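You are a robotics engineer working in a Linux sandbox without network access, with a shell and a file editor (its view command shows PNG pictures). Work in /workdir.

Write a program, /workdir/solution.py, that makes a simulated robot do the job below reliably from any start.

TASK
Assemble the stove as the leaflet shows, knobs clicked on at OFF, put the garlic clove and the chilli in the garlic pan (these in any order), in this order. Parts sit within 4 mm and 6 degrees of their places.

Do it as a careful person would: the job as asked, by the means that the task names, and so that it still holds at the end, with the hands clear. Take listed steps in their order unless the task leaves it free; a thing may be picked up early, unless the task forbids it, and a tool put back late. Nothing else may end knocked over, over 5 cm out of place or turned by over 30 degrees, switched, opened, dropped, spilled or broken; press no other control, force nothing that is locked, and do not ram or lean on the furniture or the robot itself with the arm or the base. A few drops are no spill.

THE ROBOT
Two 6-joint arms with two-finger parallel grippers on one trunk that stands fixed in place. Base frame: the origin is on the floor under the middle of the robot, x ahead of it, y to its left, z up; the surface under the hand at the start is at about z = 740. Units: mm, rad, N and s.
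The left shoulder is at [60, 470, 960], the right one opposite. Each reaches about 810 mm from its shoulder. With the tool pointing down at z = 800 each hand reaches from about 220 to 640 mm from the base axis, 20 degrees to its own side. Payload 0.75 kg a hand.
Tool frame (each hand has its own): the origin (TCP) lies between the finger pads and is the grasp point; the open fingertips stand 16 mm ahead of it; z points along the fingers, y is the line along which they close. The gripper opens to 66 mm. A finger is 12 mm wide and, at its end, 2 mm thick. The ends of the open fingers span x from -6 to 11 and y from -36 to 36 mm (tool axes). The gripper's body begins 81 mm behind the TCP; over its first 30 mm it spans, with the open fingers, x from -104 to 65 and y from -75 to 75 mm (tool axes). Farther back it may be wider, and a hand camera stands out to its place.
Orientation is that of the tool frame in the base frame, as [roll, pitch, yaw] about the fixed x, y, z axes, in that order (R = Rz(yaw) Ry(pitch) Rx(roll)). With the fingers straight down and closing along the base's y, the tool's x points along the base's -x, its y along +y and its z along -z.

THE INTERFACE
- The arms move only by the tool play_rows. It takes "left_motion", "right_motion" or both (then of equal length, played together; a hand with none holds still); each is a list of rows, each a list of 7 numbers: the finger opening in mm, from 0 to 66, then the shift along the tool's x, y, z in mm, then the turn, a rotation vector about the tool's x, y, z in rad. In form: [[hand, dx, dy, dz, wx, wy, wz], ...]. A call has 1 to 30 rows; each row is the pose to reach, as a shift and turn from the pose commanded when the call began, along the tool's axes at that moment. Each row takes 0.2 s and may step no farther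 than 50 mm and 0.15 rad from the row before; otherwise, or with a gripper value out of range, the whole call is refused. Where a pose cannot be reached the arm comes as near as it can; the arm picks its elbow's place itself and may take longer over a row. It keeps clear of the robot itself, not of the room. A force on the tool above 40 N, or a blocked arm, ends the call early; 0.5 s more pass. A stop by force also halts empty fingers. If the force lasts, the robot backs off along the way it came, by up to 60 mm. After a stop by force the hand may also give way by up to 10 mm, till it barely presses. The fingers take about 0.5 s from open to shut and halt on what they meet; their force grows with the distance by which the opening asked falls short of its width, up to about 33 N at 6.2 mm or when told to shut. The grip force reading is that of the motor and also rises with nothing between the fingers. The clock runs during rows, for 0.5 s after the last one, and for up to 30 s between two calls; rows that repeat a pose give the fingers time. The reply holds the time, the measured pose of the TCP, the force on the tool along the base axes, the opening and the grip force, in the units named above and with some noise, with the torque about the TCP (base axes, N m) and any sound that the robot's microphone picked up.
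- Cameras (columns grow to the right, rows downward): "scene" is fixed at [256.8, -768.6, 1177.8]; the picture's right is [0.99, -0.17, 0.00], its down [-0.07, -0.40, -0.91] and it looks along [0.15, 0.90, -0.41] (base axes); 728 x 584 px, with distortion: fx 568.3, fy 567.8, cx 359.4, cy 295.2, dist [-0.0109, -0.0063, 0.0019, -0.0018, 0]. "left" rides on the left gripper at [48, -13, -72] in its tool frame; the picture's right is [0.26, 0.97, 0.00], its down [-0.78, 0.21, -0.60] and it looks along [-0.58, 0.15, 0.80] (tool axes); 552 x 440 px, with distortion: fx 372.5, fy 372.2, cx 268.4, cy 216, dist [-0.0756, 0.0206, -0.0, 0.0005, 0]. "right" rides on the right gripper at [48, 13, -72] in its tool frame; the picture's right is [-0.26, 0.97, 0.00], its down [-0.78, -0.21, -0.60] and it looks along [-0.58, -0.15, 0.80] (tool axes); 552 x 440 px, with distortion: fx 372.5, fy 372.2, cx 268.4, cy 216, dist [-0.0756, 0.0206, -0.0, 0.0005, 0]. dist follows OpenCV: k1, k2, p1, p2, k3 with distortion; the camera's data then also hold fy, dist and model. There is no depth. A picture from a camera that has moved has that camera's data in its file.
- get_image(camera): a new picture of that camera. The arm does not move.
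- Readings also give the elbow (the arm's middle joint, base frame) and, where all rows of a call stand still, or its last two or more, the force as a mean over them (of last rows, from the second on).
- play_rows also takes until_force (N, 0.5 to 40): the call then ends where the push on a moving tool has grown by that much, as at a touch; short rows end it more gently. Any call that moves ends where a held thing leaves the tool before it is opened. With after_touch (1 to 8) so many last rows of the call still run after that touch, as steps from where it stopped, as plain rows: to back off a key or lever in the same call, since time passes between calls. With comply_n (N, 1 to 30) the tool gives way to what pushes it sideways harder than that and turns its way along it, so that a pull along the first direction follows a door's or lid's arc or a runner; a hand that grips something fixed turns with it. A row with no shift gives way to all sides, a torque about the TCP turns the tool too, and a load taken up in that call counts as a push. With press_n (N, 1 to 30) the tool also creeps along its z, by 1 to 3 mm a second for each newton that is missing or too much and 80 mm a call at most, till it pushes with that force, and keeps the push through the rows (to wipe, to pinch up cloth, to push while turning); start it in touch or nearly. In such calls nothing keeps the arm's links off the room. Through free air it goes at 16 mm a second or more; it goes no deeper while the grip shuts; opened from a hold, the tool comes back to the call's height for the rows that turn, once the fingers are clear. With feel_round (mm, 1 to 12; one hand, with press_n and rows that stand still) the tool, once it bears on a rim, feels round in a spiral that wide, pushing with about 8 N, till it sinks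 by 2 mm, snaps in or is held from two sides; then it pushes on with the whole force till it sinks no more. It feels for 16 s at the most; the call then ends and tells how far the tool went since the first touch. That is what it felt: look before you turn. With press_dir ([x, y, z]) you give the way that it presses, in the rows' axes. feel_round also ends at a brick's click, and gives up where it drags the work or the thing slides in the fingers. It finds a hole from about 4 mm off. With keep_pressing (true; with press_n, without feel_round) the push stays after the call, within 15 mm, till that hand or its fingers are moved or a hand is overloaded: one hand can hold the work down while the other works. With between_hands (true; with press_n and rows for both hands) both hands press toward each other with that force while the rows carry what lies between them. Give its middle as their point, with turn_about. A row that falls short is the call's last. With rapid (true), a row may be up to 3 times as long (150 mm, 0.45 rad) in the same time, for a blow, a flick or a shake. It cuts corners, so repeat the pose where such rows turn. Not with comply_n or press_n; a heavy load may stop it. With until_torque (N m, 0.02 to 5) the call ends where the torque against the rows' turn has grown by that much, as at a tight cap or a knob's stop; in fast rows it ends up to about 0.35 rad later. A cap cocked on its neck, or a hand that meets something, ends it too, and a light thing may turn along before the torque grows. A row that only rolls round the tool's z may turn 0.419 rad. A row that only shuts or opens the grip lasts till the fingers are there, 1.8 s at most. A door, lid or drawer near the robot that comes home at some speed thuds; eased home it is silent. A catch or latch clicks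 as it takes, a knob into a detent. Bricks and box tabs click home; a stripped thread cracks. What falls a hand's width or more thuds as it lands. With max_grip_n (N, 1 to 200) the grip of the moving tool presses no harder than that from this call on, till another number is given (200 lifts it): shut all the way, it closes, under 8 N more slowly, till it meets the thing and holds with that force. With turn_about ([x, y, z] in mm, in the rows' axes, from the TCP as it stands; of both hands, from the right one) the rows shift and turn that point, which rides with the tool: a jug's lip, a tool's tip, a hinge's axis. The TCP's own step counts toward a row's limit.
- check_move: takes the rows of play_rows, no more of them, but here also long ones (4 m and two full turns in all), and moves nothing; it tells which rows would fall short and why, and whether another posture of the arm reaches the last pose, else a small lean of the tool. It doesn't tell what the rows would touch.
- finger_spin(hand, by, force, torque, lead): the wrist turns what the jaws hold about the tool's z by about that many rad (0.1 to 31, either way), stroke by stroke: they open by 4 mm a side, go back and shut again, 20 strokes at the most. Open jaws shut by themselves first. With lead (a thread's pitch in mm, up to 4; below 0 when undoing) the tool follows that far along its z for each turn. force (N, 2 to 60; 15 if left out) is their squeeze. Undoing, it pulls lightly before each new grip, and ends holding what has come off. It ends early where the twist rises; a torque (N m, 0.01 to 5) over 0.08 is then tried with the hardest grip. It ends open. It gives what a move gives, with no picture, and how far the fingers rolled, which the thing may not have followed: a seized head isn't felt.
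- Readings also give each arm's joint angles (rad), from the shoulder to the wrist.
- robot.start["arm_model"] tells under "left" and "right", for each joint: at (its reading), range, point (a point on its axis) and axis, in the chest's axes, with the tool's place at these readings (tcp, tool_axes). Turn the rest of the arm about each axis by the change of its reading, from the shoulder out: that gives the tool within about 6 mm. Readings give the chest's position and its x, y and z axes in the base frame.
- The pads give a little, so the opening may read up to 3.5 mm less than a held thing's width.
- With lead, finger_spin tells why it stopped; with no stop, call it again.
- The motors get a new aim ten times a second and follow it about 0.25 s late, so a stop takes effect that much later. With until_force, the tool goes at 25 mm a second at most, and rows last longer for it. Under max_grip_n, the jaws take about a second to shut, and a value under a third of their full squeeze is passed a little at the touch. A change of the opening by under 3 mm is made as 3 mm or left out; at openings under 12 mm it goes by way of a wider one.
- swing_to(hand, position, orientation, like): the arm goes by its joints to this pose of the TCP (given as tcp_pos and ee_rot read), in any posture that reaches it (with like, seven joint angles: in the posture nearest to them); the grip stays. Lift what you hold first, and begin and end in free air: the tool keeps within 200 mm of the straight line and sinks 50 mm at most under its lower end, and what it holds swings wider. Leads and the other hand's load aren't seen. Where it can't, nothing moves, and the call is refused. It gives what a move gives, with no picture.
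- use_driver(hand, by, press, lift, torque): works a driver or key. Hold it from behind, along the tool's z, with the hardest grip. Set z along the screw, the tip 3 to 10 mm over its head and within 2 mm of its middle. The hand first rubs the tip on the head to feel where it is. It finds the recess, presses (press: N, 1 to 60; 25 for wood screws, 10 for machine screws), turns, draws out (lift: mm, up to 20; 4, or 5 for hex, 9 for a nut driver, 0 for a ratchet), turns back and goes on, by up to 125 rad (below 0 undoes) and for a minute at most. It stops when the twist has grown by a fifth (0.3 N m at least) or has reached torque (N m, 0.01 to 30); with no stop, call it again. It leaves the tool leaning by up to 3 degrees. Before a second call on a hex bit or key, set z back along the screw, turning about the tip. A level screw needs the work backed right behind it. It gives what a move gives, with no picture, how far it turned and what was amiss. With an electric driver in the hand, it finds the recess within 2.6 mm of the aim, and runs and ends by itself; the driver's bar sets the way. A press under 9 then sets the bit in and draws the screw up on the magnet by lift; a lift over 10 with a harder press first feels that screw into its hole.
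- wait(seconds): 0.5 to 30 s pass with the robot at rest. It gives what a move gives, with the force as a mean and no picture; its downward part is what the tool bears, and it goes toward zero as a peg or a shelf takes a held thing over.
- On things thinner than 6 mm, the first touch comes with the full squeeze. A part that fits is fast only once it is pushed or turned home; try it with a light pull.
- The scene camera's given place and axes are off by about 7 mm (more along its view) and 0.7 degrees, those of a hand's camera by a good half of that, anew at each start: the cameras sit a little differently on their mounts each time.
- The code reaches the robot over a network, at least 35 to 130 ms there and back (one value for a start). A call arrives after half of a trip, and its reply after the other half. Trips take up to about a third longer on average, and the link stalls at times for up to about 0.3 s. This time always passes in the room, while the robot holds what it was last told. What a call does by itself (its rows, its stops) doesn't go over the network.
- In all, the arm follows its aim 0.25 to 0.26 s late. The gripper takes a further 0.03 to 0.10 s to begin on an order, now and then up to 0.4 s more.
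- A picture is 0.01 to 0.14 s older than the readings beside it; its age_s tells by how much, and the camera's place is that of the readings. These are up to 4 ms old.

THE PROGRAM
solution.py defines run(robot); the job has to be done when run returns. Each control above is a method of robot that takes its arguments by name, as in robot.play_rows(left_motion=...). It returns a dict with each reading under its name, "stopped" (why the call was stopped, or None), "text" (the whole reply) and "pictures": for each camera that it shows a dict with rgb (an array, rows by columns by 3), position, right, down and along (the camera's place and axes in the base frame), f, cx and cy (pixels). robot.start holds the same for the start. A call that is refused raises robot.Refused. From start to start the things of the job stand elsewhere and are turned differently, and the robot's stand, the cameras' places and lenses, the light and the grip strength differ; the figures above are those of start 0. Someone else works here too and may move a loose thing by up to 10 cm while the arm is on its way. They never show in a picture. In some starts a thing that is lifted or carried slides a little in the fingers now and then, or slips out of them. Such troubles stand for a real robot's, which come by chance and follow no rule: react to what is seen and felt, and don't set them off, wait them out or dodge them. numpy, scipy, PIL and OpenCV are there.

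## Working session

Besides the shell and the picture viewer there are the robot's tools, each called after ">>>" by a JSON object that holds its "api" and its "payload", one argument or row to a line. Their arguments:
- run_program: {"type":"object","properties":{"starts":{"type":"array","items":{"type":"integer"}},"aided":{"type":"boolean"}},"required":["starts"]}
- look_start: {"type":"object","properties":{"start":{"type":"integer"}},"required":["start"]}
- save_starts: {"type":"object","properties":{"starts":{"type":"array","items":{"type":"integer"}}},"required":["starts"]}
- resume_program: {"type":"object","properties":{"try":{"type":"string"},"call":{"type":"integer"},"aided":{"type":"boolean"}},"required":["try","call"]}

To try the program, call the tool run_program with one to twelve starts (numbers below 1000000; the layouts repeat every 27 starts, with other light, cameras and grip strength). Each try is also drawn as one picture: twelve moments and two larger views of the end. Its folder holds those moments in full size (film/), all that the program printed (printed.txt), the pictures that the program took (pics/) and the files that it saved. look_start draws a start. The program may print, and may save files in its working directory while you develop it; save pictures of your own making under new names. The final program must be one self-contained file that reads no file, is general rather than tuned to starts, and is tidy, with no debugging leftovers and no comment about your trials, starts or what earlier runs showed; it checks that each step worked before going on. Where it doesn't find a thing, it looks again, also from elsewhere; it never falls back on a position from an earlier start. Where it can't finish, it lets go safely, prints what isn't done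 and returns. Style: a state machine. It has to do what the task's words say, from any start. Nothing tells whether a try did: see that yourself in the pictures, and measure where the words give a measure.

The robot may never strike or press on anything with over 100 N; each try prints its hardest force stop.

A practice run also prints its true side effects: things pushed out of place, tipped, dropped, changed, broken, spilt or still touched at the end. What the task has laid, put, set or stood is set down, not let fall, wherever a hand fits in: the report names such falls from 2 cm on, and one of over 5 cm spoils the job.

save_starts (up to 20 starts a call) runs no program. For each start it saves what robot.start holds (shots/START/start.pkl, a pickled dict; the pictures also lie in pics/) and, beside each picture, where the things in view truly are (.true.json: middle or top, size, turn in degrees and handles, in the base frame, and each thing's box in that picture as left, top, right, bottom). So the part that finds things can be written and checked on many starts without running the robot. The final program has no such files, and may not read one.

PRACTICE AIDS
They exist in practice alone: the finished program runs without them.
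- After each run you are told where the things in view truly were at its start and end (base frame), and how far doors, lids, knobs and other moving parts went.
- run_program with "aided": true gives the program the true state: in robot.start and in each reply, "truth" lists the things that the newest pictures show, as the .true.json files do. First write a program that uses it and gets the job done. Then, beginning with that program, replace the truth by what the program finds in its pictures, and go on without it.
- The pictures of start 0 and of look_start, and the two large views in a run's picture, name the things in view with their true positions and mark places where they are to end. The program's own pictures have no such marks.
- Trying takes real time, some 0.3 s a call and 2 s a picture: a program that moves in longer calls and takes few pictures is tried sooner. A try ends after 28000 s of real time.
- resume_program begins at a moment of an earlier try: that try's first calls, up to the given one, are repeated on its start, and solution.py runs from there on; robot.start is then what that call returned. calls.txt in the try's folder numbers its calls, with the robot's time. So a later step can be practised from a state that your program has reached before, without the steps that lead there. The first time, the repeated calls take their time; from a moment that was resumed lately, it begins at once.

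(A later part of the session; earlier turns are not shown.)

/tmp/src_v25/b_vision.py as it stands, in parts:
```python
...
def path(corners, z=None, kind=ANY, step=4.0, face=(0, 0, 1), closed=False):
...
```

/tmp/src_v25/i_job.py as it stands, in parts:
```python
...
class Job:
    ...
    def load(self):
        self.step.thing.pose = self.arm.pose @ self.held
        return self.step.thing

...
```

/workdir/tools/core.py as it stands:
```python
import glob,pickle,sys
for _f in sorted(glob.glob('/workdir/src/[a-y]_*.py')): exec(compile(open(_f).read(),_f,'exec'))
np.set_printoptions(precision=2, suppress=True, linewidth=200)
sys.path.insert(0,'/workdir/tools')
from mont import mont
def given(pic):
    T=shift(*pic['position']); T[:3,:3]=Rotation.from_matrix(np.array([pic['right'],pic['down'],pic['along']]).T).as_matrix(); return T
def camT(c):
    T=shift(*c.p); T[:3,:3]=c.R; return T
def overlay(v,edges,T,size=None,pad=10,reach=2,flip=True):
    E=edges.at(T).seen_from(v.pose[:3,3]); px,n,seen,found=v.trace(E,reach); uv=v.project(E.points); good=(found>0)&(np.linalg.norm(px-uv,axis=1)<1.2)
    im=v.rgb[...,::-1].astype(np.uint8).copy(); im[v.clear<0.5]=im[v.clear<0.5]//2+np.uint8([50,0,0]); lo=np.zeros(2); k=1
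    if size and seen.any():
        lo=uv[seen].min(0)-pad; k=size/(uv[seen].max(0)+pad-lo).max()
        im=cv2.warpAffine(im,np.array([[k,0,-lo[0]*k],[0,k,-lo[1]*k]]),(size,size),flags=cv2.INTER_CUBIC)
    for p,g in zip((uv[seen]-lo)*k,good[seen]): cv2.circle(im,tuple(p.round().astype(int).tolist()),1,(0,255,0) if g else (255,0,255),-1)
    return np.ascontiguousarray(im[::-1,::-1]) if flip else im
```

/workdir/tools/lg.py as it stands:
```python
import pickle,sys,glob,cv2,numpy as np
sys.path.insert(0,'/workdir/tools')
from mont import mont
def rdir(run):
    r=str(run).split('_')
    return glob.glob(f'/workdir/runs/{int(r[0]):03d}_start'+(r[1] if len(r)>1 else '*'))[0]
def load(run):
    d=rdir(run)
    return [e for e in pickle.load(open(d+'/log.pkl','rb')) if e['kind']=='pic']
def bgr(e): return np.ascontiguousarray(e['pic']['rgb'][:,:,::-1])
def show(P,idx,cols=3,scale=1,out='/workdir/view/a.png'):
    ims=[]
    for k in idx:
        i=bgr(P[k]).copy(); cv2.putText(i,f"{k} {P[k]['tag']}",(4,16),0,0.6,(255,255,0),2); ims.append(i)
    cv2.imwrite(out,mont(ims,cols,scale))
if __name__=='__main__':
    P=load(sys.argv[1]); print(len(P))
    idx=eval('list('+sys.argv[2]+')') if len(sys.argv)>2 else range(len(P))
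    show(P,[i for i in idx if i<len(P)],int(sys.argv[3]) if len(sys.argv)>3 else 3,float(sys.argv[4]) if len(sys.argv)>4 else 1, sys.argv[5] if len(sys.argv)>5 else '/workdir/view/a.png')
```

```bash
cd /workdir/tools; python ev.py 26 | cut -c1-900; for s in 101 102 103 104; do grep -A60 "PLAN pan on the small" ../runs/026_start$s/out.txt | grep "track\|CHECK\|CENTRE\|PLAN" | cut -c1-150| awk '/PLAN garlic/{exit} {print}'; done
```

```text
== 101
[small head t1 r 17] #230  NONE 0.19 (223 -478 744|-0 -0 -0) T(207 -399 766|0 -89); #233 EX g0 0.97 mid(209 -386 766) lean 0 T(205 -388 766|0 -89)
[small head t2 r 18] #259 feel
[pan support  t1 l 0] #371 STOP ['in row 6 (left hand): the held thing left the tool; ']; #371 blocked [-0 -0  1] [-1 -1  0. ]; #377 EX g0 0.79 mid(-65 402 760) lean 0 T(-63 403 761|0 -89)
[knob small t1 r 0] #479 feel
[pan small t1 l 30] CHECK FAILED CENTRE 4.41; #566 CENTRE PLAN (40 -136 843|0 0 -121)
[pan small t3 l 28] CHECK FAILED CENTRE 2.18; #602 CENTRE CHECK (35 -130 844|0 0 -125); CHECK FAILED CENTRE 1.22; #623 CENTRE CHECK (35 -130 844|0 0 -125)
[chilli pan t1 r 0] #671  0.60 UNSEEN slid (1 0 -0|-0 -0 0) at (-121 -183 835|-0 0 -30) T(-123 -183 845|0 -29) w 18.0
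[chilli pan t2 l 0] #694  0.51 UNSEEN slid (2 0 2|-0 0 0) at (50 -115 874|-0 0 -45) T(51 -115 882|2 -45) w 18.2; #704 REVIEW CHECK (32 -131 844|0 -0 -127); CHECK FAILED PLAN 1.37
[pan small t7 l 29] JUDGE OK worst 2 stove [0. 0.] t=1477
== 102
[large cap he t1 r 0] #277 STOP ['in row 6 (right hand): the held thing left the tool; ']; #277 blocked [ 134 -295  -15] [ 1 -0 -2]; #283 EX g0 0.99 mid(38 -497 749) lean 0 T(35 -497 749|0 -92)
[pan support  t1 l 0] #432 feel
[knob small t1 r 9] #483  NONE 0.00 (-62 -553 744|-0 0 -41) T(24 -533 756|0 -129); #486 EX g0 0.99 mid(26 -532 760) lean 0 T(24 -533 756|0 -129)
[knob small t2 r 9] #514 STOP ['the right tool went since the first touch: [-1.9, -6.6, -9]', 'in row 10 (right hand): it sank and bears aga; #515 feel; CHECK FAILED PLAN 0.18
[pan small t1 l 30] CHECK FAILED CENTRE 3.99; #631 CENTRE CHECK (35 -130 844|0 0 -125); CHECK FAILED CENTRE 1.46; #654 CENTRE CHECK (35 -130 844|0 0 -125)
[garlic pan t1 r 0] #679  0.60 UNSEEN slid (0 0 2|0 -0 -0) at (-120 -183 832|-0 0 -15) T(-119 -182 841|0 -11) w 17.9
[chilli pan t1 r 0] #724  0.55 UNSEEN slid (-2 0 -3|0 -0 -0) at (-122 -184 834|-0 0 -14) T(-121 -182 842|1 -12) w 17.9
[chilli pan t2 l 0] #741  0.70 UNSEEN slid (1 0 1|-0 0 0) at (20 -141 868|0 -0 -45) T(22 -143 876|0 -44) w 17.9; JUDGE OK worst 2 stove [ 0. -0.] t=1448
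== 103
[pan small t1 l 30] CHECK FAILED CENTRE 1.21; #540 CENTRE CHECK (35 -130 844|0 0 -125)
[garlic pan t2 l 9] #586  0.00 UNSEEN slid (1 0 1|-0 0 0) at (46 -112 871|0 -0 -30) T(50 -114 879|66 -31) w 18.2
[chilli pan t2 l 9] #633  0.45 UNSEEN slid (0 0 -0|0 0 -0) at (29 -150 870|0 0 -15) T(32 -150 879|0 -14) w 17.8; JUDGE OK worst 2 stove [0. 0.] t=1251
== 104
[bowl small t1 l 44] #136  0.67 UNSEEN slid (-17 16 -31|24 -21 6) at (22 -130 843|31 11 66) T(36 -125 862|22 -36) w 7.0; #143  0.64 UNSEEN slid (-16 16 -30|24 -21 6) at (19 -139 791|27 15 65) T(35 -130 822|13 -33) w 8.2
[small head t1 r 33] #197  0.64 UNSEEN slid (-0 -0 -2|0 0 -0) at (-104 -195 832|0 -0 30) T(-104 -197 855|1 -66) w 43.3
[pan small t1 l 29] #471  NONE 0.95 (254 -179 739|0 -0 85) T(257 -178 744| 85); #474 EX g0 0.91 mid(256 -180 769) lean 0 T(257 -178 744| 85)
[pan small t3 l 29] CHECK FAILED CENTRE 1.14; #539 CENTRE CHECK (35 -130 844|0 0 -125)
[chilli pan t1 r 26] #607  0.64 UNSEEN slid (1 0 1|-0 -0 0) at (-121 -187 831|0 0 45) T(-119 -185 838|0 49) w 17.9
[chilli pan t2 l 26] #624  0.54 UNSEEN slid (0 0 0|0 0 -0) at (54 -133 871|0 0 75) T(56 -132 880|0 76) w 17.9; JUDGE OK worst 2 stove [ 0. -0.] t=1345
#532 t=1046 PLAN pan on the small burner try 1 left cost 2.2 tilt 30 from (261.9 7.5 739.4|0.0 0.1 -93) to (35.0 -130.0 844.0|0.0 0.0 -125) 
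   #534 track d[0. 0. 0.] 0.97 (262.6 9.5 739.9|-0.1 0.3 -93) was (-0.7 -1.9 -0.5|0.0 0.1 0) T(262 8 744| -92)
   #555 track d[0. 0. 0.] 0.93 (40.5 -136.6 844.4|0.3 0.0 -121) was (-1.0 3.0 -0.4|0.0 0.0 -3) T(40 -136 848| -120)
   #557 track d[0. 0. 0.] 0.95 (40.0 -138.1 844.0|0.6 0.4 -122) was (0.5 1.6 0.4|0.3 0.0 0) T(40 -136 848| -120)
   CHECK FAILED CENTRE 4.41
#566 CENTRE PLAN (40.8 -136.8 843.9|0.2 0.1 -121)
#565 t=1105 PLAN pan on the small burner try 3 left cost 1.7 tilt 28 from (40.8 -136.8 843.9|0.2 0.1 -121) to (35.0 -130.0 844.0|0.0 0.0 -125) 
   #567 track d[0.8 0.  0.2] 0.91 (40.2 -136.5 843.7|0.5 -0.3 -121) was (0.6 -0.2 0.2|0.2 0.1 -0) T(40 -136 848| -120)
   #591 track d[-0.1  0.1 -0. ] 0.95 (30.2 -133.9 843.9|0.1 -0.1 -127) was (7.0 2.7 0.1|0.0 0.0 2) T(30 -133 848| -126)
   #593 track d[0. 0. 0.] 0.93 (29.5 -135.2 843.5|0.4 0.4 -127) was (0.7 1.3 0.4|0.1 -0.1 0) T(30 -133 848| -126)
   CHECK FAILED CENTRE 2.18
#602 CENTRE CHECK (35.0 -130.0 844.0|0.0 0.0 -125)
   #612 track d[ 0.   0.1 -0. ] 0.97 (34.5 -133.3 844.5|0.2 -0.2 -128) was (0.5 3.3 -0.5|0.0 0.0 3) T(34 -133 848| -127)
   #614 track d[0. 0. 0.] 0.92 (33.7 -134.8 843.7|0.5 0.4 -128) was (0.8 1.4 0.7|0.2 -0.2 0) T(34 -133 848| -127)
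   CHECK FAILED CENTRE 1.22
#623 CENTRE CHECK (35.0 -130.0 844.0|0.0 0.0 -125)
   #635 track d[-0.   0.1 -0. ] 0.96 (34.3 -130.0 844.2|0.1 -0.1 -128) was (0.7 0.0 -0.2|0.0 0.0 3) T(34 -130 848| -127)
   #637 track d[0. 0. 0.] 0.95 (33.8 -131.2 843.5|0.4 0.4 -128) was (0.5 1.2 0.7|0.1 -0.1 0) T(34 -130 848| -127)
   CHECK done 1.00
#637 PLAN -> State.REVIEW garlic clove in the pan
#638 REVIEW PLAN None
#589 t=1110 PLAN pan on the small burner try 1 left cost 2.2 tilt 30 from (298.7 38.5 739.0|-0.3 -0.1 -94) to (35.0 -130.0 844.0|0.0 0.0 -125) 
   #591 track d[0. 0. 0.] 1.00 (298.4 38.7 738.7|-0.3 0.1 -94) was (0.3 -0.2 0.3|-0.3 -0.1 0) T(300 37 744| -93)
   #620 track d[-0.1 -0.1 -0. ] 0.97 (44.4 -131.3 844.5|0.2 0.1 -123) was (-5.0 -0.9 -0.5|0.0 0.0 -1) T(46 -131 848| -122)
   #622 track d[0. 0. 0.] 0.93 (43.9 -131.9 844.4|0.3 0.3 -123) was (0.5 0.7 0.1|0.2 0.1 0) T(46 -131 848| -122)
   CHECK FAILED CENTRE 3.99
#631 CENTRE CHECK (35.0 -130.0 844.0|0.0 0.0 -125)
   #643 track d[-0.1 -0.  -0. ] 0.97 (33.3 -131.3 844.4|0.0 0.1 -121) was (1.7 1.3 -0.4|0.0 0.0 -4) T(34 -132 848| -120)
   #645 track d[0. 0. 0.] 0.96 (32.6 -132.4 844.6|0.3 0.3 -121) was (0.7 1.1 -0.2|0.0 0.1 0) T(34 -132 848| -120)
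   CHECK FAILED CENTRE 1.46
#654 CENTRE CHECK (35.0 -130.0 844.0|0.0 0.0 -125)
   #666 track d[0. 0. 0.] 0.97 (33.8 -131.5 844.5|-0.0 -0.0 -126) was (1.2 1.5 -0.5|0.0 0.0 1) T(35 -132 848| -126)
   #668 track d[0. 0. 0.] 0.93 (32.9 -132.6 844.6|0.2 0.2 -126) was (0.9 1.1 -0.1|-0.0 -0.0 0) T(35 -132 848| -126)
   CHECK done 0.68
#668 PLAN -> State.REVIEW garlic clove in the pan
#669 REVIEW PLAN None
#502 t=944 PLAN pan on the small burner try 1 left cost 2.1 tilt 30 from (297.3 -25.4 739.0|-0.2 0.1 -95) to (35.0 -130.0 844.0|0.0 0.0 -125) 
   #504 track d[0. 0. 0.] 1.00 (297.2 -24.6 739.2|-0.4 0.3 -95) was (0.1 -0.8 -0.2|-0.2 0.1 0) T(298 -24 744| -93)
   #529 track d[ 0.1 -0.1  0.1] 0.95 (35.4 -132.3 844.5|0.0 0.1 -124) was (0.2 0.2 -0.5|0.0 0.0 -1) T(37 -132 848| -123)
   #531 track d[-0.1 -0.1 -0. ] 0.97 (35.4 -133.2 844.4|0.1 0.1 -124) was (0.0 0.9 0.0|0.0 0.1 -0) T(37 -132 848| -123)
   CHECK FAILED CENTRE 1.21
#540 CENTRE CHECK (35.0 -130.0 844.0|0.0 0.0 -125)
   #552 track d[0.1 0.  0.1] 0.94 (33.7 -128.7 844.0|-0.1 0.1 -125) was (1.3 -1.3 0.0|0.0 0.0 -0) T(35 -129 848| -124)
   CHECK done 0.61
#552 PLAN -> State.REVIEW garlic clove in the pan
#553 REVIEW PLAN None
#469 t=911 PLAN pan on the small burner try 1 left cost 4.2 tilt 29 from (254.8 -179.7 739.3|0.1 -0.0 85) to (35.0 -130.0 844.0|0.0 0.0 60) 
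   #471 track d[0. 0. 0.] NONE 0.95 (254.8 -179.7 739.3|0.1 -0.0 85) T(257 -178 744| 85)
#472 SEEK PLAN (255.7 -180.0 738.6|-0.2 0.0 84)
#479 t=966 PLAN pan on the small burner try 2 left cost 4.5 tilt 30 from (255.7 -180.0 738.6|-0.2 0.0 84) to (35.0 -130.0 844.0|0.0 0.0 60) 
   #481 track d[0. 0. 0.] 0.95 (256.1 -179.5 738.6|-0.5 0.3 85) was (-0.4 -0.5 0.0|-0.2 0.0 -0) T(257 -178 744| 85)
#500 t=1033 PLAN pan on the small burner try 3 left cost 2.3 tilt 29 from (35.1 -131.6 844.0|0.0 0.0 60) to (35.0 -130.0 844.0|0.0 0.0 -125) 
   #502 track d[-0.   0.2 -0. ] 0.97 (35.0 -133.9 843.4|0.7 0.0 60) was (0.1 2.3 0.6|0.0 0.0 -0) T(38 -133 848| 61)
   #528 track d[0. 0. 0.] 0.95 (34.6 -133.0 844.7|0.1 0.0 -125) was (0.6 0.7 -0.7|0.0 0.0 0) T(37 -133 848| -124)
   #530 track d[ 0.1 -0.   0. ] 0.95 (34.7 -133.7 844.4|0.2 0.1 -125) was (-0.1 0.7 0.3|0.1 0.0 0) T(37 -133 848| -124)
   CHECK FAILED CENTRE 1.14
#539 CENTRE CHECK (35.0 -130.0 844.0|0.0 0.0 -125)
   #553 track d[ 0.   0.1 -0. ] 0.94 (34.5 -129.6 844.6|0.1 -0.0 -126) was (0.5 -0.4 -0.6|0.0 0.0 1) T(36 -130 848| -125)
   CHECK done 0.54
#553 PLAN -> State.REVIEW garlic clove in the pan
#554 REVIEW PLAN None
```

```bash
cd /workdir/tools; sed -n '/#694 load/,$p' ../runs/026_start101/out.txt | cut -c1-170; echo; sed -n '/#483 track/,/PLAN spoon/p' ../runs/026_start102/out.txt | cut -c1-250
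```

```text
   #694 load d[0. 0. 0.] 0.51 UNSEEN slid (2.4 0.0 2.0|-0.3 0.3 0) at (50.2 -115.5 874.0|-0.4 0.3 -45) T(51 -115 882|2 -45) w 18.2
     #696 bring 7: (0.5 0.9 6.7|0.2 -0.1 0) [-0.8, -0.2, 1.2]
     #697 bring 4: (-0.2 -0.5 4.8|-0.0 -0.1 -0) [1.2, -0.8, 0.9]
     #698 bring 4: (-0.4 -0.6 3.8|-0.1 -0.0 -0) [1.5, -2.2, -0.1]
     #699 bring 1: (-0.9 -0.1 0.3|-0.1 0.1 -0) [-0.5, 0.7, 3.4]
   #703 track d[0. 0. 0.] 0.99 (45.9 -117.6 846.8|-0.0 -0.0 -42) was (2.3 1.7 0.2|0.0 0.0 -3) T(46 -117 856|0 -42)
   CHECK done 0.17
#703 PLAN -> State.REVIEW None
   #705 track d[-0.  0. -0.] 0.74 (36.8 128.9 809.2|-0.1 -0.1 0) was (0.1 0.1 -0.1|-0.1 -0.0 -0) T(37 130 827|0 -90)
   #707 track d[-0.2 -0.  -0. ] 0.96 (-103.5 129.9 809.6|-0.3 -0.1 -0) was (-0.1 -0.0 0.4|-0.2 -0.0 -0) T(-103 131 823|0 -90)
   #709 track d[ 0.   0.1 -0. ] 1.00 (-103.6 -130.2 809.6|-0.1 0.0 1) was (-0.2 -0.1 0.4|-0.1 -0.0 0) T(-105 -129 823|0 -90)
   #711 track d[0. 0. 0.] 1.00 (0.8 0.6 810.6|0.3 0.0 0) was (0.1 -0.1 0.1|0.2 0.0 0) T(-1 1 816|0 -90)
   #713 track d[0. 0. 0.] 0.94 (32.6 -131.6 844.1|0.1 0.0 -128) was (2.0 0.9 -1.2|0.1 0.4 -0) T(32 -131 848| -127)
   #715 track d[0. 0. 0.] 0.93 (32.3 -132.8 843.6|0.5 0.4 -128) was (0.3 1.2 0.6|0.1 0.0 0) T(32 -131 848| -127)
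#704 REVIEW CHECK (32.5 -131.7 844.0|0.2 -0.1 -127)
   #717 track d[0. 0. 0.] 0.97 (32.6 -131.6 844.2|0.1 -0.1 -128) was (-0.0 -0.1 -0.2|0.2 -0.1 0) T(32 -131 848| -127)
   #719 track d[0. 0. 0.] 0.94 (32.1 -132.3 843.4|0.5 0.3 -128) was (0.4 0.7 0.8|0.1 -0.1 0) T(32 -131 848| -127)
#720 RELOCATE False (411.4 190.6 0.0|0.0 0.0 0)
   CHECK FAILED PLAN 1.37
#727 t=1409 PLAN pan on the small burner try 7 left cost 1.7 tilt 29 from (32.6 -132.0 843.3|0.3 0.3 -128) to (35.0 -130.0 844.0|0.0 0.0 -125) 
   #729 track d[0. 0. 0.] 1.00 (33.8 -131.0 843.3|0.3 0.5 -128) was (-1.1 -1.0 0.0|0.3 0.3 0) T(32 -131 848| -127)
   #733 grasp CARRY w 3.0 33.4 (0.5 -0.8 0.0|-0.2 0.2 -0)
   #736 load d[0. 0. 0.] 0.90  slid (-1.5 -4.4 -5.5|3.2 3.0 -1) at (31.4 -127.9 922.0|0.6 -4.7 -126) T(30 -126 926| -126) w 2.8
     #738 bring 66: (-1.2 -0.6 64.2|0.3 -0.3 -0) [-5.4, 3.5, -5.1]
     #739 bring 48: (0.9 -1.5 48.2|0.1 -0.2 0) [1.5, -0.7, -2.3]
     #741 bring 37: (0.5 -2.4 37.6|-0.0 0.3 0) [-6.0, 3.6, -4.2]
   #742 load d[0. 0. 0.] 0.88  slid (-0.7 -5.0 -5.5|3.2 3.0 -2) at (34.5 -131.4 876.8|-0.2 -4.0 -125) T(34 -129 881| -125) w 2.8
     #747 bring 34: (0.6 -1.4 33.6|-0.1 -0.1 0) [-3.0, 2.7, -4.6]
     #748 bring 4: (1.6 -3.0 8.1|-0.4 0.4 0) [0.0, 0.6, 0.7]
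     #749 bring 0: (1.6 -3.3 7.3|-0.4 0.8 0) [0.2, -0.3, 2.3]
   #753 track d[0. 0. 0.] 0.96 (36.1 -129.7 844.0|0.0 -0.1 -125) was (0.5 -3.6 0.0|0.0 0.0 1) T(36 -129 848| -125)
   CHECK done 0.32
#753 PLAN -> State.REVIEW None
   #755 track d[ 0. -0.  0.] 0.75 (36.7 129.0 809.0|-0.2 -0.0 0) was (0.1 -0.1 0.2|-0.1 -0.1 -0) T(37 130 827|0 -90)
   #757 track d[-0.1 -0.  -0. ] 0.98 (-103.5 129.9 809.5|-0.4 -0.2 -0) was (-0.0 0.0 0.1|-0.3 -0.1 -0) T(-103 131 823|0 -90)
   #759 track d[ 0.1 -0.   0. ] 0.98 (-103.6 -130.2 809.4|-0.1 0.0 1) was (0.0 0.1 0.2|-0.1 0.0 0) T(-105 -129 823|0 -90)
   #761 track d[0. 0. 0.] 1.00 (0.9 0.3 810.7|0.3 -0.0 0) was (-0.0 0.4 -0.1|0.3 0.0 -0) T(-1 1 816|0 -90)
   #763 track d[ 0.   0.1 -0. ] 0.94 (36.3 -129.7 844.4|0.1 -0.1 -125) was (-0.2 -0.0 -0.5|0.0 -0.1 -0) T(36 -129 848| -125)
   #765 track d[0. 0. 0.] 0.99 (48.8 -115.0 846.9|0.0 -0.0 -40) was (-2.9 -2.6 -0.1|-0.0 -0.0 -2) T(49 -115 856|0 -40)
#754 REVIEW FINISH (48.8 -115.0 846.9|0.0 -0.0 -40)
JUDGE OK worst 2.6 stove [0. 0.] t=1477
cpu 219

   #483 track d[0. 0. 0.] NONE 0.00 (-62.6 -553.6 744.4|-0.1 0.1 -41) T(24 -533 756|0 -129)
  #486 EXAMINE g0 0.93 mid(25 -532 757) lean 0 -> g0 0.99 mid(26 -532 760) lean 0 T(24 -533 756|0 -129)
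#484 SEEK PLAN (25.5 -531.9 747.2|-0.1 0.1 -39)
#492 t=928 PLAN knob on the small burner's spindle try 2 right cost 1.4 tilt 9 from (25.5 -531.9 747.2|-0.1 0.1 -39) to (-104.0 -130.0 811.0|0.0 0.0 0) 
   #495 track d[0. 0. 0.] 0.98 (25.3 -531.9 745.0|0.1 -0.2 -40) was (0.2 -0.1 2.3|-0.1 0.1 0) T(24 -533 756|0 -129)
   #498 grasp CARRY w 12.2 0.6 (1.0 -0.0 0.4|-0.2 0.5 -0)
   #502 load d[ 0.2  0.1 -0.1] 0.88  slid (1.2 -0.9 -4.1|1.8 -0.0 -1) at (-105.9 -128.5 842.9|1.9 -0.6 -0) T(-106 -128 855|2 -90) w 11.2
     #505 bring 17: (-0.5 -0.9 18.0|0.1 -0.1 0) [-2.3, -5.5, -0.2]
   #506 load d[ 0.2  0.2 -0. ] 0.88  slid (1.2 -0.8 -4.4|1.6 -0.2 -0) at (-104.3 -128.7 828.7|-0.3 -0.3 0) T(-105 -129 841|1 -90) w 11.2
     #511 bring 14: (0.6 1.0 16.9|-0.2 -0.2 0) [-3.1, -7.4, -2.3]
     #512 bring 8: (0.2 2.5 10.0|-0.1 -0.5 -0) [-3.6, -7.7, 1.8]
     #513 bring 0: (1.7 5.9 9.5|-0.7 -1.4 -0) [1.6, 5.5, 12.4]
  #514 play_rows STOP ['the right tool went since the first touch: [-1.9, -6.6, -9.3]', 'stopped in row 10 (right hand): it sank and bears again, or is held from two sides; the commanded pose is now the measured one']
     #515 push 10: (0.1 -0.8 3.9|-0.7 -1.2 0) [-3.3, -10.3, -0.7]
  #516 play_rows  []
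     #517 push 25: (0.2 -0.4 0.7|-1.3 -1.4 -0) [-0.9, -1.5, 0.7]
  #518 play_rows  []
     #519 push 30: (0.3 -0.7 0.3|-1.8 -1.4 -1) [-3.6, -9.6, -1.7]
  #520 play_rows  []
     #521 push 30: (0.7 -0.6 0.5|-2.4 -1.5 -1) [-2.3, -8.8, -0.3]
   #527 track d[-0.2  0.3 -0.1] 1.00 (-103.4 -129.6 811.1|-0.2 0.1 -0) was (0.1 -1.0 -0.1|0.0 0.0 -0) T(-104 -129 824|0 -91)
   CHECK FAILED PLAN 0.18
#527 t=1013 PLAN knob on the small burner's spindle try 3 left cost 0.7 tilt 0 from (-103.4 -129.6 811.1|-0.2 0.1 -0) to (-104.0 -130.0 811.0|0.0 0.0 0) 
   #529 track d[ 0.1  0.4 -0.8] 0.99 (-103.5 -129.7 811.3|-0.2 0.1 -1) was (0.1 0.2 -0.2|-0.2 0.1 0) T(-104 -129 824|0 -91)
   #533 grasp CLICK w 11.8 12.4 (0.8 0.0 -0.4|-0.3 0.1 0)
  #534 play_rows  []
     #535 push 25: (0.6 -0.1 0.1|-0.4 0.6 -1) [-0.6, 0.5, 2.1]
  #536 play_rows  ['heard: snap']
     #537 push 30: (0.4 0.1 -1.1|-0.5 0.8 -1) [-1.8, 2.6, 0.2]
   #541 track d[ 0.2  0.1 -0. ] 1.00 (-103.8 -130.1 810.5|-0.1 0.0 -1) was (0.2 0.2 0.5|0.0 0.0 0) T(-105 -130 823|0 -91)
   CHECK done 0.15
#541 PLAN -> State.REVIEW spoon in its rest
#542 REVIEW PLAN None
#541 t=1036 PLAN spoon in its rest try 1 right cost 1.8 tilt 0 from (183.5 -567.0 752.0|0.1 -0.0 -1) to (-30.0 -178.0 844.0|0.0 0.0 74) 
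```

```bash
cd /workdir/tools; cat > t82.py <<'E'
from rl import *
for d in sorted(glob.glob('/workdir/runs/0*')):
    import os
    if not os.path.exists(d+'/log.pkl') or int(d.split('/')[-1][:3])<12: continue
    log=pickle.load(open(d+'/log.pkl','rb')); line=''; last=-9
    for e in log:
        if e.get('t')=='call' and e['name']=='play_rows' and e['kw'].get('press_n',0)>=20:
            side='left' if 'left_motion' in e['kw'] else 'right'
            if e['n']-last>3: line+=' | '+side[0]
            last=e['n']; line+=' %d(%.0f)%s'%(e['kw']['press_n'],e['o'][side+'_contact_force'][2],'SNAP' if 'snap' in e['o']['text'] else '')
    if line: print(d.split('/')[-1],line)
E
python t82.py
```

```text
014_start0  | l 25(26)SNAP | l 25(23)SNAP
014_start18  | l 25(29)SNAP | r 25(27)SNAP
017_start23  | l 25(26)SNAP | l 25(26)SNAP
018_start10  | l 25(25)SNAP | l 25(25)SNAP
018_start11  | l 25(5) | l 25(23)
018_start2  | l 25(30)SNAP | l 25(24)SNAP
018_start3  | l 25(33)SNAP | l 25(27)SNAP
018_start5  | l 25(24)SNAP | l 25(26)
018_start6  | l 25(25) | l 25(26)SNAP
018_start7  | l 25(30)SNAP | l 25(25)SNAP
018_start8  | l 25(27)SNAP | l 25(24)
018_start9  | l 25(25)SNAP | l 25(25)SNAP
021_start38  | l 25(27)SNAP | l 25(23)SNAP
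021_start41  | l 25(26)SNAP
021_start43  | l 25(31)SNAP | l 25(25) 30(30)SNAP
021_start6  | l 25(27)SNAP | l 25(25)SNAP
021_start8  | l 25(27)SNAP | l 25(25)
022_start2  | l 25(25)SNAP
022_start7  | l 25(30)SNAP | l 25(26)SNAP
023_start11  | l 25(27)SNAP | l 25(24)SNAP
023_start12  | l 25(27) | l 25(25)SNAP
023_start14  | l 25(31)SNAP | l 25(26)SNAP
023_start16  | l 25(30)SNAP | l 25(24)SNAP
026_start101  | l 25(28)SNAP | r 25(26)SNAP
026_start102  | l 25(28)SNAP | r 25(26) 30(32) 30(31) | l 25(25) 30(31)SNAP
026_start103  | l 25(27) | l 25(25)SNAP
026_start104  | l 25(29)SNAP | l 25(24)SNAP
```

```bash
cd /workdir; awk '{printf "%s", ($4=="swing_to" ? " ["$1"@"$2"]" : $4=="get_image" ? "I" : ".")}' runs/025_start101/calls.txt | fold -w 220; echo; grep -h "force stop\|stopped\|STOP" runs/0[12]*/out.txt | grep -v "left the tool\|sank and bears" | cut -c1-260 | sed 's/#[0-9]* //' | sort | uniq -c | sort -rn | head -30
```

```text
 [1@1.3] [2@2.0]..I.I.I.I.I.I..I.I.I..I.I..I...I.I.I.I.I.I.I..I.I...I..I.I.I.I.I.I..I.I.I.I..I......I..............I......I.....I..............I.I..I.....I....I...............I..I.......I.........I.........I...I.........
..I..I..........I.I....... [233@472.5]....I..I.....I........I......I.I...........I..I......I.I...........I.I.I.I.........I.I..........I.I.I.......I.I..........I..I.....I........I.....I.I........ [390@741.1]. [392@743.3].
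..I..I......I..I........ [418@783.0]....I..I......I............I......I.I............I.I.I......I.....I.........I.I.I.I.I.I.I........I....I..........I.I..I........I........I.I..I..........I.........I......I..........I.I.
I.I.I.I.I.I.
      2   play_rows STOP ['stopped in row 2 (left hand): the force on the tool passed its limit at 40 N (the readings are from after the stop); the commanded pose is now the measured one']
      1   play_rows STOP ['stopped in row 4 (left hand): the force on the tool passed its limit at 43 N (the readings are from after the stop); the commanded pose is now the measured one']
      1   play_rows STOP ['stopped in row 3 (right hand): the force on the tool passed its limit at 40 N (the readings are from after the stop); the commanded pose is now the measured one']
      1   play_rows STOP ['stopped in row 3 (left hand): the force on the tool passed its limit at 49 N (the readings are from after the stop); the commanded pose is now the measured one']
      1   play_rows STOP ['stopped in row 2 (right hand): the force on the tool passed its limit at 40 N (the readings are from after the stop); the commanded pose is now the measured one']
      1   play_rows STOP ['stopped in row 2 (left hand): the force on the tool passed its limit at 50 N (the readings are from after the stop); the commanded pose is now the measured one']
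      1   play_rows STOP ['stopped in row 2 (left hand): the force on the tool passed its limit at 48 N (the readings are from after the stop); the commanded pose is now the measured one']
      1   play_rows STOP ['stopped in row 1 (left hand): the force on the tool passed its limit at 40 N (the readings are from after the stop); the commanded pose is now the measured one']
```

```bash
cd /workdir; sed -n '226,236p;386,394p;412,420p' runs/025_start101/calls.txt; grep -B4 -A3 "passed its limit" runs/0[12]*/out.txt | cut -c1-210 | head -90
```

```text
226 447.9 s play_rows
227 448.9 s play_rows
228 449.9 s play_rows
229 450.8 s play_rows
230 451.8 s play_rows
231 452.9 s play_rows
232 471.7 s play_rows
233 472.5 s swing_to
234 474.0 s play_rows
235 476.0 s play_rows
236 480.8 s play_rows
386 735.1 s play_rows
387 736.3 s play_rows
388 737.6 s play_rows
389 740.4 s play_rows
390 741.1 s swing_to
391 742.5 s play_rows
392 743.3 s swing_to
393 744.6 s play_rows
394 746.4 s play_rows
412 775.3 s play_rows
413 776.3 s play_rows
414 777.4 s play_rows
415 778.6 s play_rows
416 779.6 s play_rows
417 782.2 s play_rows
418 783.0 s swing_to
419 784.4 s play_rows
420 786.1 s play_rows
runs/011_start0/out.txt-#58 t=138 PLAN drip bowl in the large well try 1 right cost 2.5 tilt 32 from (192.3 -369.0 744.7|-0.2 0.2 0) to (-112.0 -203.0 810.0|0.0 0.0 60)
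runs/011_start0/out.txt-   #61 track d[0. 0. 0.] 0.71 (191.4 -368.7 745.3|-0.2 -0.1 0) was (0.9 -0.3 -0.6|-0.2 0.2 -0) T(192 -370 757|-92)
runs/011_start0/out.txt-   #67 grasp CARRY w 11.6 33.0 (-0.2 1.4 -1.3|0.4 -0.0 -0)
runs/011_start0/out.txt-   #70 load d[0. 0. 0.] False slid (-0.2 1.4 -1.3|0.4 -0.0 -0) at (-108.7 -208.3 838.7|-0.1 0.3 60) T(-35 -271 811|-122) w 10.9
runs/011_start0/out.txt:  #74 play_rows STOP ['stopped in row 3 (right hand): the force on the tool passed its limit at 40 N (the readings are from after the stop); the commanded pose is now the measured one']
runs/011_start0/out.txt-#71 bring EXC Stopped()
runs/011_start0/out.txt-#75 RECOVER CARRY (-108.7 -208.3 838.7|-0.1 0.3 60)
runs/011_start0/out.txt-   #78 load d[0. 0. 0.] False slid (-0.2 1.4 -1.3|0.4 -0.0 -0) at (-110.2 -196.6 841.6|-0.7 -1.2 60) T(-32 -264 813|-142) w 10.1
--
runs/012_start18/out.txt-CAL right [ -0.2 -13.3   1.8  47.4 -40.2 -11.1] [-5.2 -0.4 -6.7] (373.0 147.0 4.9|-0.2 -0.3 7)
runs/012_start18/out.txt-SURVEY stove knob 0.82 (-139.5 -463.7 745.2|-0.1 0.3 18); drip bowl 0.91 (-3.2 -367.3 744.2|-0.3 0.3 0); stove knob 0.88 (-147.5 -525.8 745.3|0.2 0.3 -46); stirring spoon 0.97 (96.7 -55
runs/012_start18/out.txt-#58 t=133 PLAN drip bowl in the large well try 1 right cost 3.2 tilt 44 from (-3.2 -367.3 744.2|-0.3 0.3 0) to (-112.0 -203.0 810.0|0.0 0.0 135)
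runs/012_start18/out.txt-   #62 track d[0. 0. 0.] 0.78 (-1.6 -361.1 744.6|-0.1 0.1 0) was (-1.5 -6.3 -0.4|-0.3 0.3 0) T(-3 -367 757|-96)
runs/012_start18/out.txt:  #65 play_rows STOP ['stopped in row 2 (right hand): the force on the tool passed its limit at 40 N (the readings are from after the stop); the commanded pose is now the measured one']
runs/012_start18/out.txt-#63 grasp EXC Stopped()
runs/012_start18/out.txt-#66 RECOVER SEEK (-1.6 -361.1 744.6|-0.1 0.1 0)
runs/012_start18/out.txt-#68 SEEK PLAN (-4.9 -363.5 744.4|-0.4 0.4 0)
--
runs/018_start1/out.txt-#180 CENTRE CHECK (35.0 -130.0 792.2|0.0 0.0 0)
runs/018_start1/out.txt-   #192 track d[0. 0. 0.] 0.80 (33.1 -133.0 796.7|2.3 5.6 -0) was (1.9 3.0 -4.5|0.0 0.0 0) T(34 -132 811|6 0)
runs/018_start1/out.txt-   #194 track d[0. 0. 0.] 0.90 (32.7 -133.0 798.0|2.9 5.4 -0) was (0.4 0.0 -1.3|2.3 5.6 0) T(34 -132 811|6 0)
runs/018_start1/out.txt-   CHECK FAILED CENTRE 1.65
runs/018_start1/out.txt:  #200 play_rows STOP ['stopped in row 2 (left hand): the force on the tool passed its limit at 40 N (the readings are from after the stop); the commanded pose is now the measured one']
runs/018_start1/out.txt-#195 CENTRE CHECK (35.0 -130.0 792.2|0.0 0.0 0)
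runs/018_start1/out.txt-   #205 track d[0. 0. 0.] 0.87 (33.1 -133.1 796.3|2.1 5.4 -0) was (1.9 3.1 -4.1|0.0 0.0 0) T(34 -132 811|6 0)
runs/018_start1/out.txt-   #207 track d[0. 0. 0.] 0.93 (32.7 -133.1 797.9|2.8 5.4 -0) was (0.5 0.0 -1.6|2.1 5.4 0) T(34 -132 811|6 0)
--
runs/018_start1/out.txt-#256 CENTRE CHECK (35.0 -130.0 792.2|0.0 0.0 0)
runs/018_start1/out.txt-   #267 track d[0. 0. 0.] 0.87 (35.5 -132.1 796.4|1.2 4.3 -0) was (-0.5 2.1 -4.2|0.0 0.0 0) T(36 -131 810|4 -1)
runs/018_start1/out.txt-   #269 track d[0. 0. 0.] 0.90 (35.3 -131.7 797.0|1.7 5.0 -0) was (0.2 -0.4 -0.5|1.2 4.3 0) T(36 -131 810|4 -1)
runs/018_start1/out.txt-   CHECK FAILED CENTRE 1.32
runs/018_start1/out.txt:  #275 play_rows STOP ['stopped in row 2 (left hand): the force on the tool passed its limit at 40 N (the readings are from after the stop); the commanded pose is now the measured one']
runs/018_start1/out.txt-#270 CENTRE CHECK (35.0 -130.0 792.2|0.0 0.0 0)
runs/018_start1/out.txt-   #279 track d[0. 0. 0.] 0.91 (37.8 -123.5 793.0|0.3 0.2 -0) was (-2.8 -6.5 -0.8|0.0 0.0 0) T(39 -124 805|0 8)
runs/018_start1/out.txt-   #281 track d[0. 0. 0.] 0.87 (37.6 -123.7 793.1|-0.2 0.5 0) was (0.1 0.2 -0.1|0.3 0.2 -0) T(39 -124 805|0 8)
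--
runs/018_start10/out.txt-     #224 bring 11: (0.2 -0.3 11.2|0.1 -0.0 0) [1.5, 0.2, 1.2]
runs/018_start10/out.txt-     #225 bring 5: (0.5 -0.5 4.8|0.1 -0.0 0) [0.4, -0.8, 0.9]
runs/018_start10/out.txt-     #226 bring 0: (0.2 -0.2 0.3|0.1 -0.0 -0) [0.3, 0.0, 5.2]
runs/018_start10/out.txt-     #227 bring -3: (0.4 -0.1 0.1|0.0 -0.0 -0) [-2.0, 0.8, 8.2]
runs/018_start10/out.txt:  #228 play_rows STOP ['stopped in row 1 (left hand): the force on the tool passed its limit at 40 N (the readings are from after the stop); the commanded pose is now the measured one']
runs/018_start10/out.txt-   #232 track d[0. 0. 0.] 0.91 (33.0 129.6 785.2|-0.5 -0.1 30) was (2.4 0.3 -0.6|0.0 0.0 -0) T(31 131 807|0 -58)
runs/018_start10/out.txt-   #234 track d[ 1.  -0.3  0.1] 0.94 (33.9 129.8 785.6|0.0 -0.3 30) was (-0.9 -0.2 -0.4|-0.5 -0.1 -0) T(31 131 807|0 -58)
runs/018_start10/out.txt-   CHECK done 0.56
--
runs/018_start11/out.txt-     #416 bring 8: (1.3 -0.2 8.7|-0.0 -0.1 0) [1.6, 0.9, 4.8]
runs/018_start11/out.txt-     #417 bring 0: (1.7 0.2 8.0|-0.3 -0.1 -0) [-7.4, 4.0, 30.3]
runs/018_start11/out.txt-  #418 play_rows STOP ['the left tool went since the first touch: [-1.9, 0.3, -9.2]', 'heard: snap', 'stopped in row 10 (left hand): it sank and bears again, or is held from two sides; 
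runs/018_start11/out.txt-     #418 push 10: (0.6 0.0 -1.1|-2.7 0.4 -0) [-0.9, -0.7, 3.3]
runs/018_start11/out.txt:  #419 play_rows STOP ['stopped in row 4 (left hand): the force on the tool passed its limit at 43 N (the readings are from after the stop); the commanded pose is now the measured one']
runs/018_start11/out.txt-     #419 push 25: (0.6 0.0 -1.1|-2.7 0.4 -0) [-1.3, -0.6, 4.6]
runs/018_start11/out.txt-   #424 track d[-0.3 -0.  -0.1] 1.00 (-103.6 130.2 810.1|0.0 0.0 -1) was (0.2 -0.2 0.9|0.0 0.0 0) T(-105 130 823|0 -90)
runs/018_start11/out.txt-   CHECK done 0.18
--
runs/018_start2/out.txt-     #453 bring 0: (0.4 -0.1 0.8|-0.1 -0.0 -0) [-0.9, 1.5, 13.9]
runs/018_start2/out.txt-     #454 bring -3: (0.8 -0.2 0.2|-0.2 -0.0 -0) [-4.5, 0.5, 21.6]
runs/018_start2/out.txt-  #455 play_rows  ['heard: snap']
runs/018_start2/out.txt-     #455 push 25: (0.6 -0.1 -0.8|-0.2 -0.0 -0) [-5.5, 2.4, 30.5]
runs/018_start2/out.txt:  #456 play_rows STOP ['stopped in row 3 (left hand): the force on the tool passed its limit at 49 N (the readings are from after the stop); the commanded pose is now the measured one']
runs/018_start2/out.txt-   #460 track d[-0.4 -0.5 -0.2] 0.95 (-103.8 130.4 810.0|-0.1 -0.0 -0) was (0.3 -0.4 1.0|0.0 0.0 -0) T(-103 131 823|0 -90)
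runs/018_start2/out.txt-   CHECK done 0.19
runs/018_start2/out.txt-#460 t=913 PLAN knob on the small burner's spindle try 1 right cost 1.3 tilt 0 from (-77.8 -539.5 744.9|-0.2 -0.0 -39) to (-102.0 -200.0 810.0|0.0 0.0 75)
--
runs/018_start3/out.txt-     #464 bring 0: (0.5 -0.4 0.8|-0.3 0.1 0) [1.4, -1.1, 2.0]
runs/018_start3/out.txt-     #465 bring -3: (0.9 -0.5 0.3|-0.4 0.1 0) [-1.6, -0.1, 11.4]
runs/018_start3/out.txt-  #466 play_rows  ['heard: snap']
runs/018_start3/out.txt-     #466 push 25: (1.0 -0.2 -0.7|-0.6 0.2 -0) [-7.1, 2.6, 33.4]
runs/018_start3/out.txt:  #467 play_rows STOP ['stopped in row 2 (left hand): the force on the tool passed its limit at 48 N (the readings are from after the stop); the commanded pose is now the measured one']
runs/018_start3/out.txt-   #471 track d[-0.2 -1.3 -0.4] 0.95 (-104.2 131.4 810.1|-0.1 0.0 -1) was (1.2 -1.6 0.9|0.0 0.0 1) T(-104 132 823|0 -90)
runs/018_start3/out.txt-   CHECK done 0.35
runs/018_start3/out.txt-#471 t=951 PLAN knob on the small burner's spindle try 1 right cost 3.2 tilt 33 from (-84.0 -547.7 744.3|-0.2 0.0 -40) to (-102.0 -200.0 810.0|0.0 0.0 -60)
--
runs/018_start6/out.txt-     #467 bring 0: (0.4 -0.2 1.1|-0.2 0.2 -0) [-0.9, 0.2, 13.4]
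runs/018_start6/out.txt-     #468 bring -3: (0.2 0.5 0.1|-0.1 0.2 -0) [-3.5, 1.5, 26.1]
runs/018_start6/out.txt-  #469 play_rows  []
runs/018_start6/out.txt-     #469 push 25: (0.3 0.6 0.1|-0.2 0.2 -0) [-3.6, 1.4, 25.2]
runs/018_start6/out.txt:  #470 play_rows STOP ['stopped in row 2 (left hand): the force on the tool passed its limit at 50 N (the readings are from after the stop); the commanded pose is now the measured one']
runs/018_start6/out.txt-   #474 track d[-0.1 -0.2 -0.1] 1.00 (-103.8 130.5 810.4|-0.1 0.0 -0) was (0.1 0.2 0.6|0.0 0.0 0) T(-103 131 823|0 -91)
runs/018_start6/out.txt-   CHECK done 0.13
runs/018_start6/out.txt-#474 t=931 PLAN knob on the small burner's spindle try 1 right cost 1.4 tilt 0 from (-109.5 -549.3 743.8|-0.1 0.2 -41) to (-102.0 -200.0 810.0|0.0 0.0 60)
```

```bash
cd /workdir; sed -n '/#230 track/,/PLAN large burner cap/p' runs/026_start101/out.txt | cut -c1-330; sed -n '/#427/,/#440/p' runs/026_start102/out.txt | cut -c1-330 | head -20
```

```text
   #230 track d[0. 0. 0.] NONE 0.19 (223.6 -478.8 744.3|-0.1 -0.1 -0) T(207 -399 766|0 -89)
  #233 EXAMINE g0 0.70 mid(209 -387 766) lean 0 -> g0 0.97 mid(209 -386 766) lean 0 T(205 -388 766|0 -89)
#231 SEEK PLAN (209.1 -386.3 743.9|-0.3 -0.2 -0)
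#238 t=499 PLAN small burner head on its jet try 2 right cost 1.8 tilt 18 from (209.1 -386.3 743.9|-0.3 -0.2 -0) to (35.0 -130.0 784.6|0.0 0.0 15) 
   #240 track d[0. 0. 0.] 0.92 (208.9 -386.8 744.6|-0.3 -0.3 -0) was (0.2 0.5 -0.7|-0.3 -0.2 0) T(205 -388 766|0 -89)
   #247 grasp CARRY w 42.5 7.4 (-1.0 -1.0 -1.7|0.3 -0.1 0)
   #250 load d[0. 0. 0.] 0.84  slid (0.2 0.2 -1.8|0.2 -0.9 0) at (32.8 -129.0 834.4|0.2 -0.5 15) T(32 -130 856|1 -76) w 42.2
     #251 bring 32: (-0.1 1.2 33.3|0.1 -0.3 -0) [-2.7, -3.5, -0.3]
   #252 load d[0. 0. 0.] 0.80  slid (0.1 0.3 -2.1|0.6 -0.8 0) at (33.9 -130.1 817.5|0.3 -0.1 15) T(33 -130 840|0 -76) w 42.2
     #253 bring 29: (-0.3 0.3 29.0|0.3 -0.0 -0) [1.7, 2.5, 0.6]
     #254 bring 23: (1.6 0.6 24.1|-0.3 -0.2 -0) [4.7, 7.1, 1.4]
     #255 bring 17: (0.1 1.1 18.1|-0.1 -0.4 -0) [-3.1, -3.5, -0.1]
     #256 bring 11: (-0.1 0.5 12.6|-0.1 -0.1 -0) [-3.1, -2.8, 0.9]
     #257 bring 5: (0.2 0.8 8.0|-0.1 0.0 0) [-1.1, -0.7, 0.5]
  #258 play_rows  ['the right tool went since the first touch: [0.8, 1.2, -1.5]']
     #259 push 10: (0.9 2.6 -0.7|-0.1 -0.3 -2) [4.3, 6.4, 2.4]
   #264 track d[0. 0. 0.] 0.88 (35.7 -129.9 784.9|-0.4 0.1 13) was (0.2 2.5 -0.3|0.0 0.0 -0) T(34 -129 807|0 -77)
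   CHECK done 0.24
#264 PLAN -> State.REVIEW large burner cap on its head
#265 REVIEW PLAN None
#264 t=566 PLAN large burner cap on its head try 1 right cost 1.5 tilt 0 from (-12.1 -476.0 744.1|0.0 0.0 -0) to (-102.0 -195.0 810.0|0.0 0.0 30) 
```

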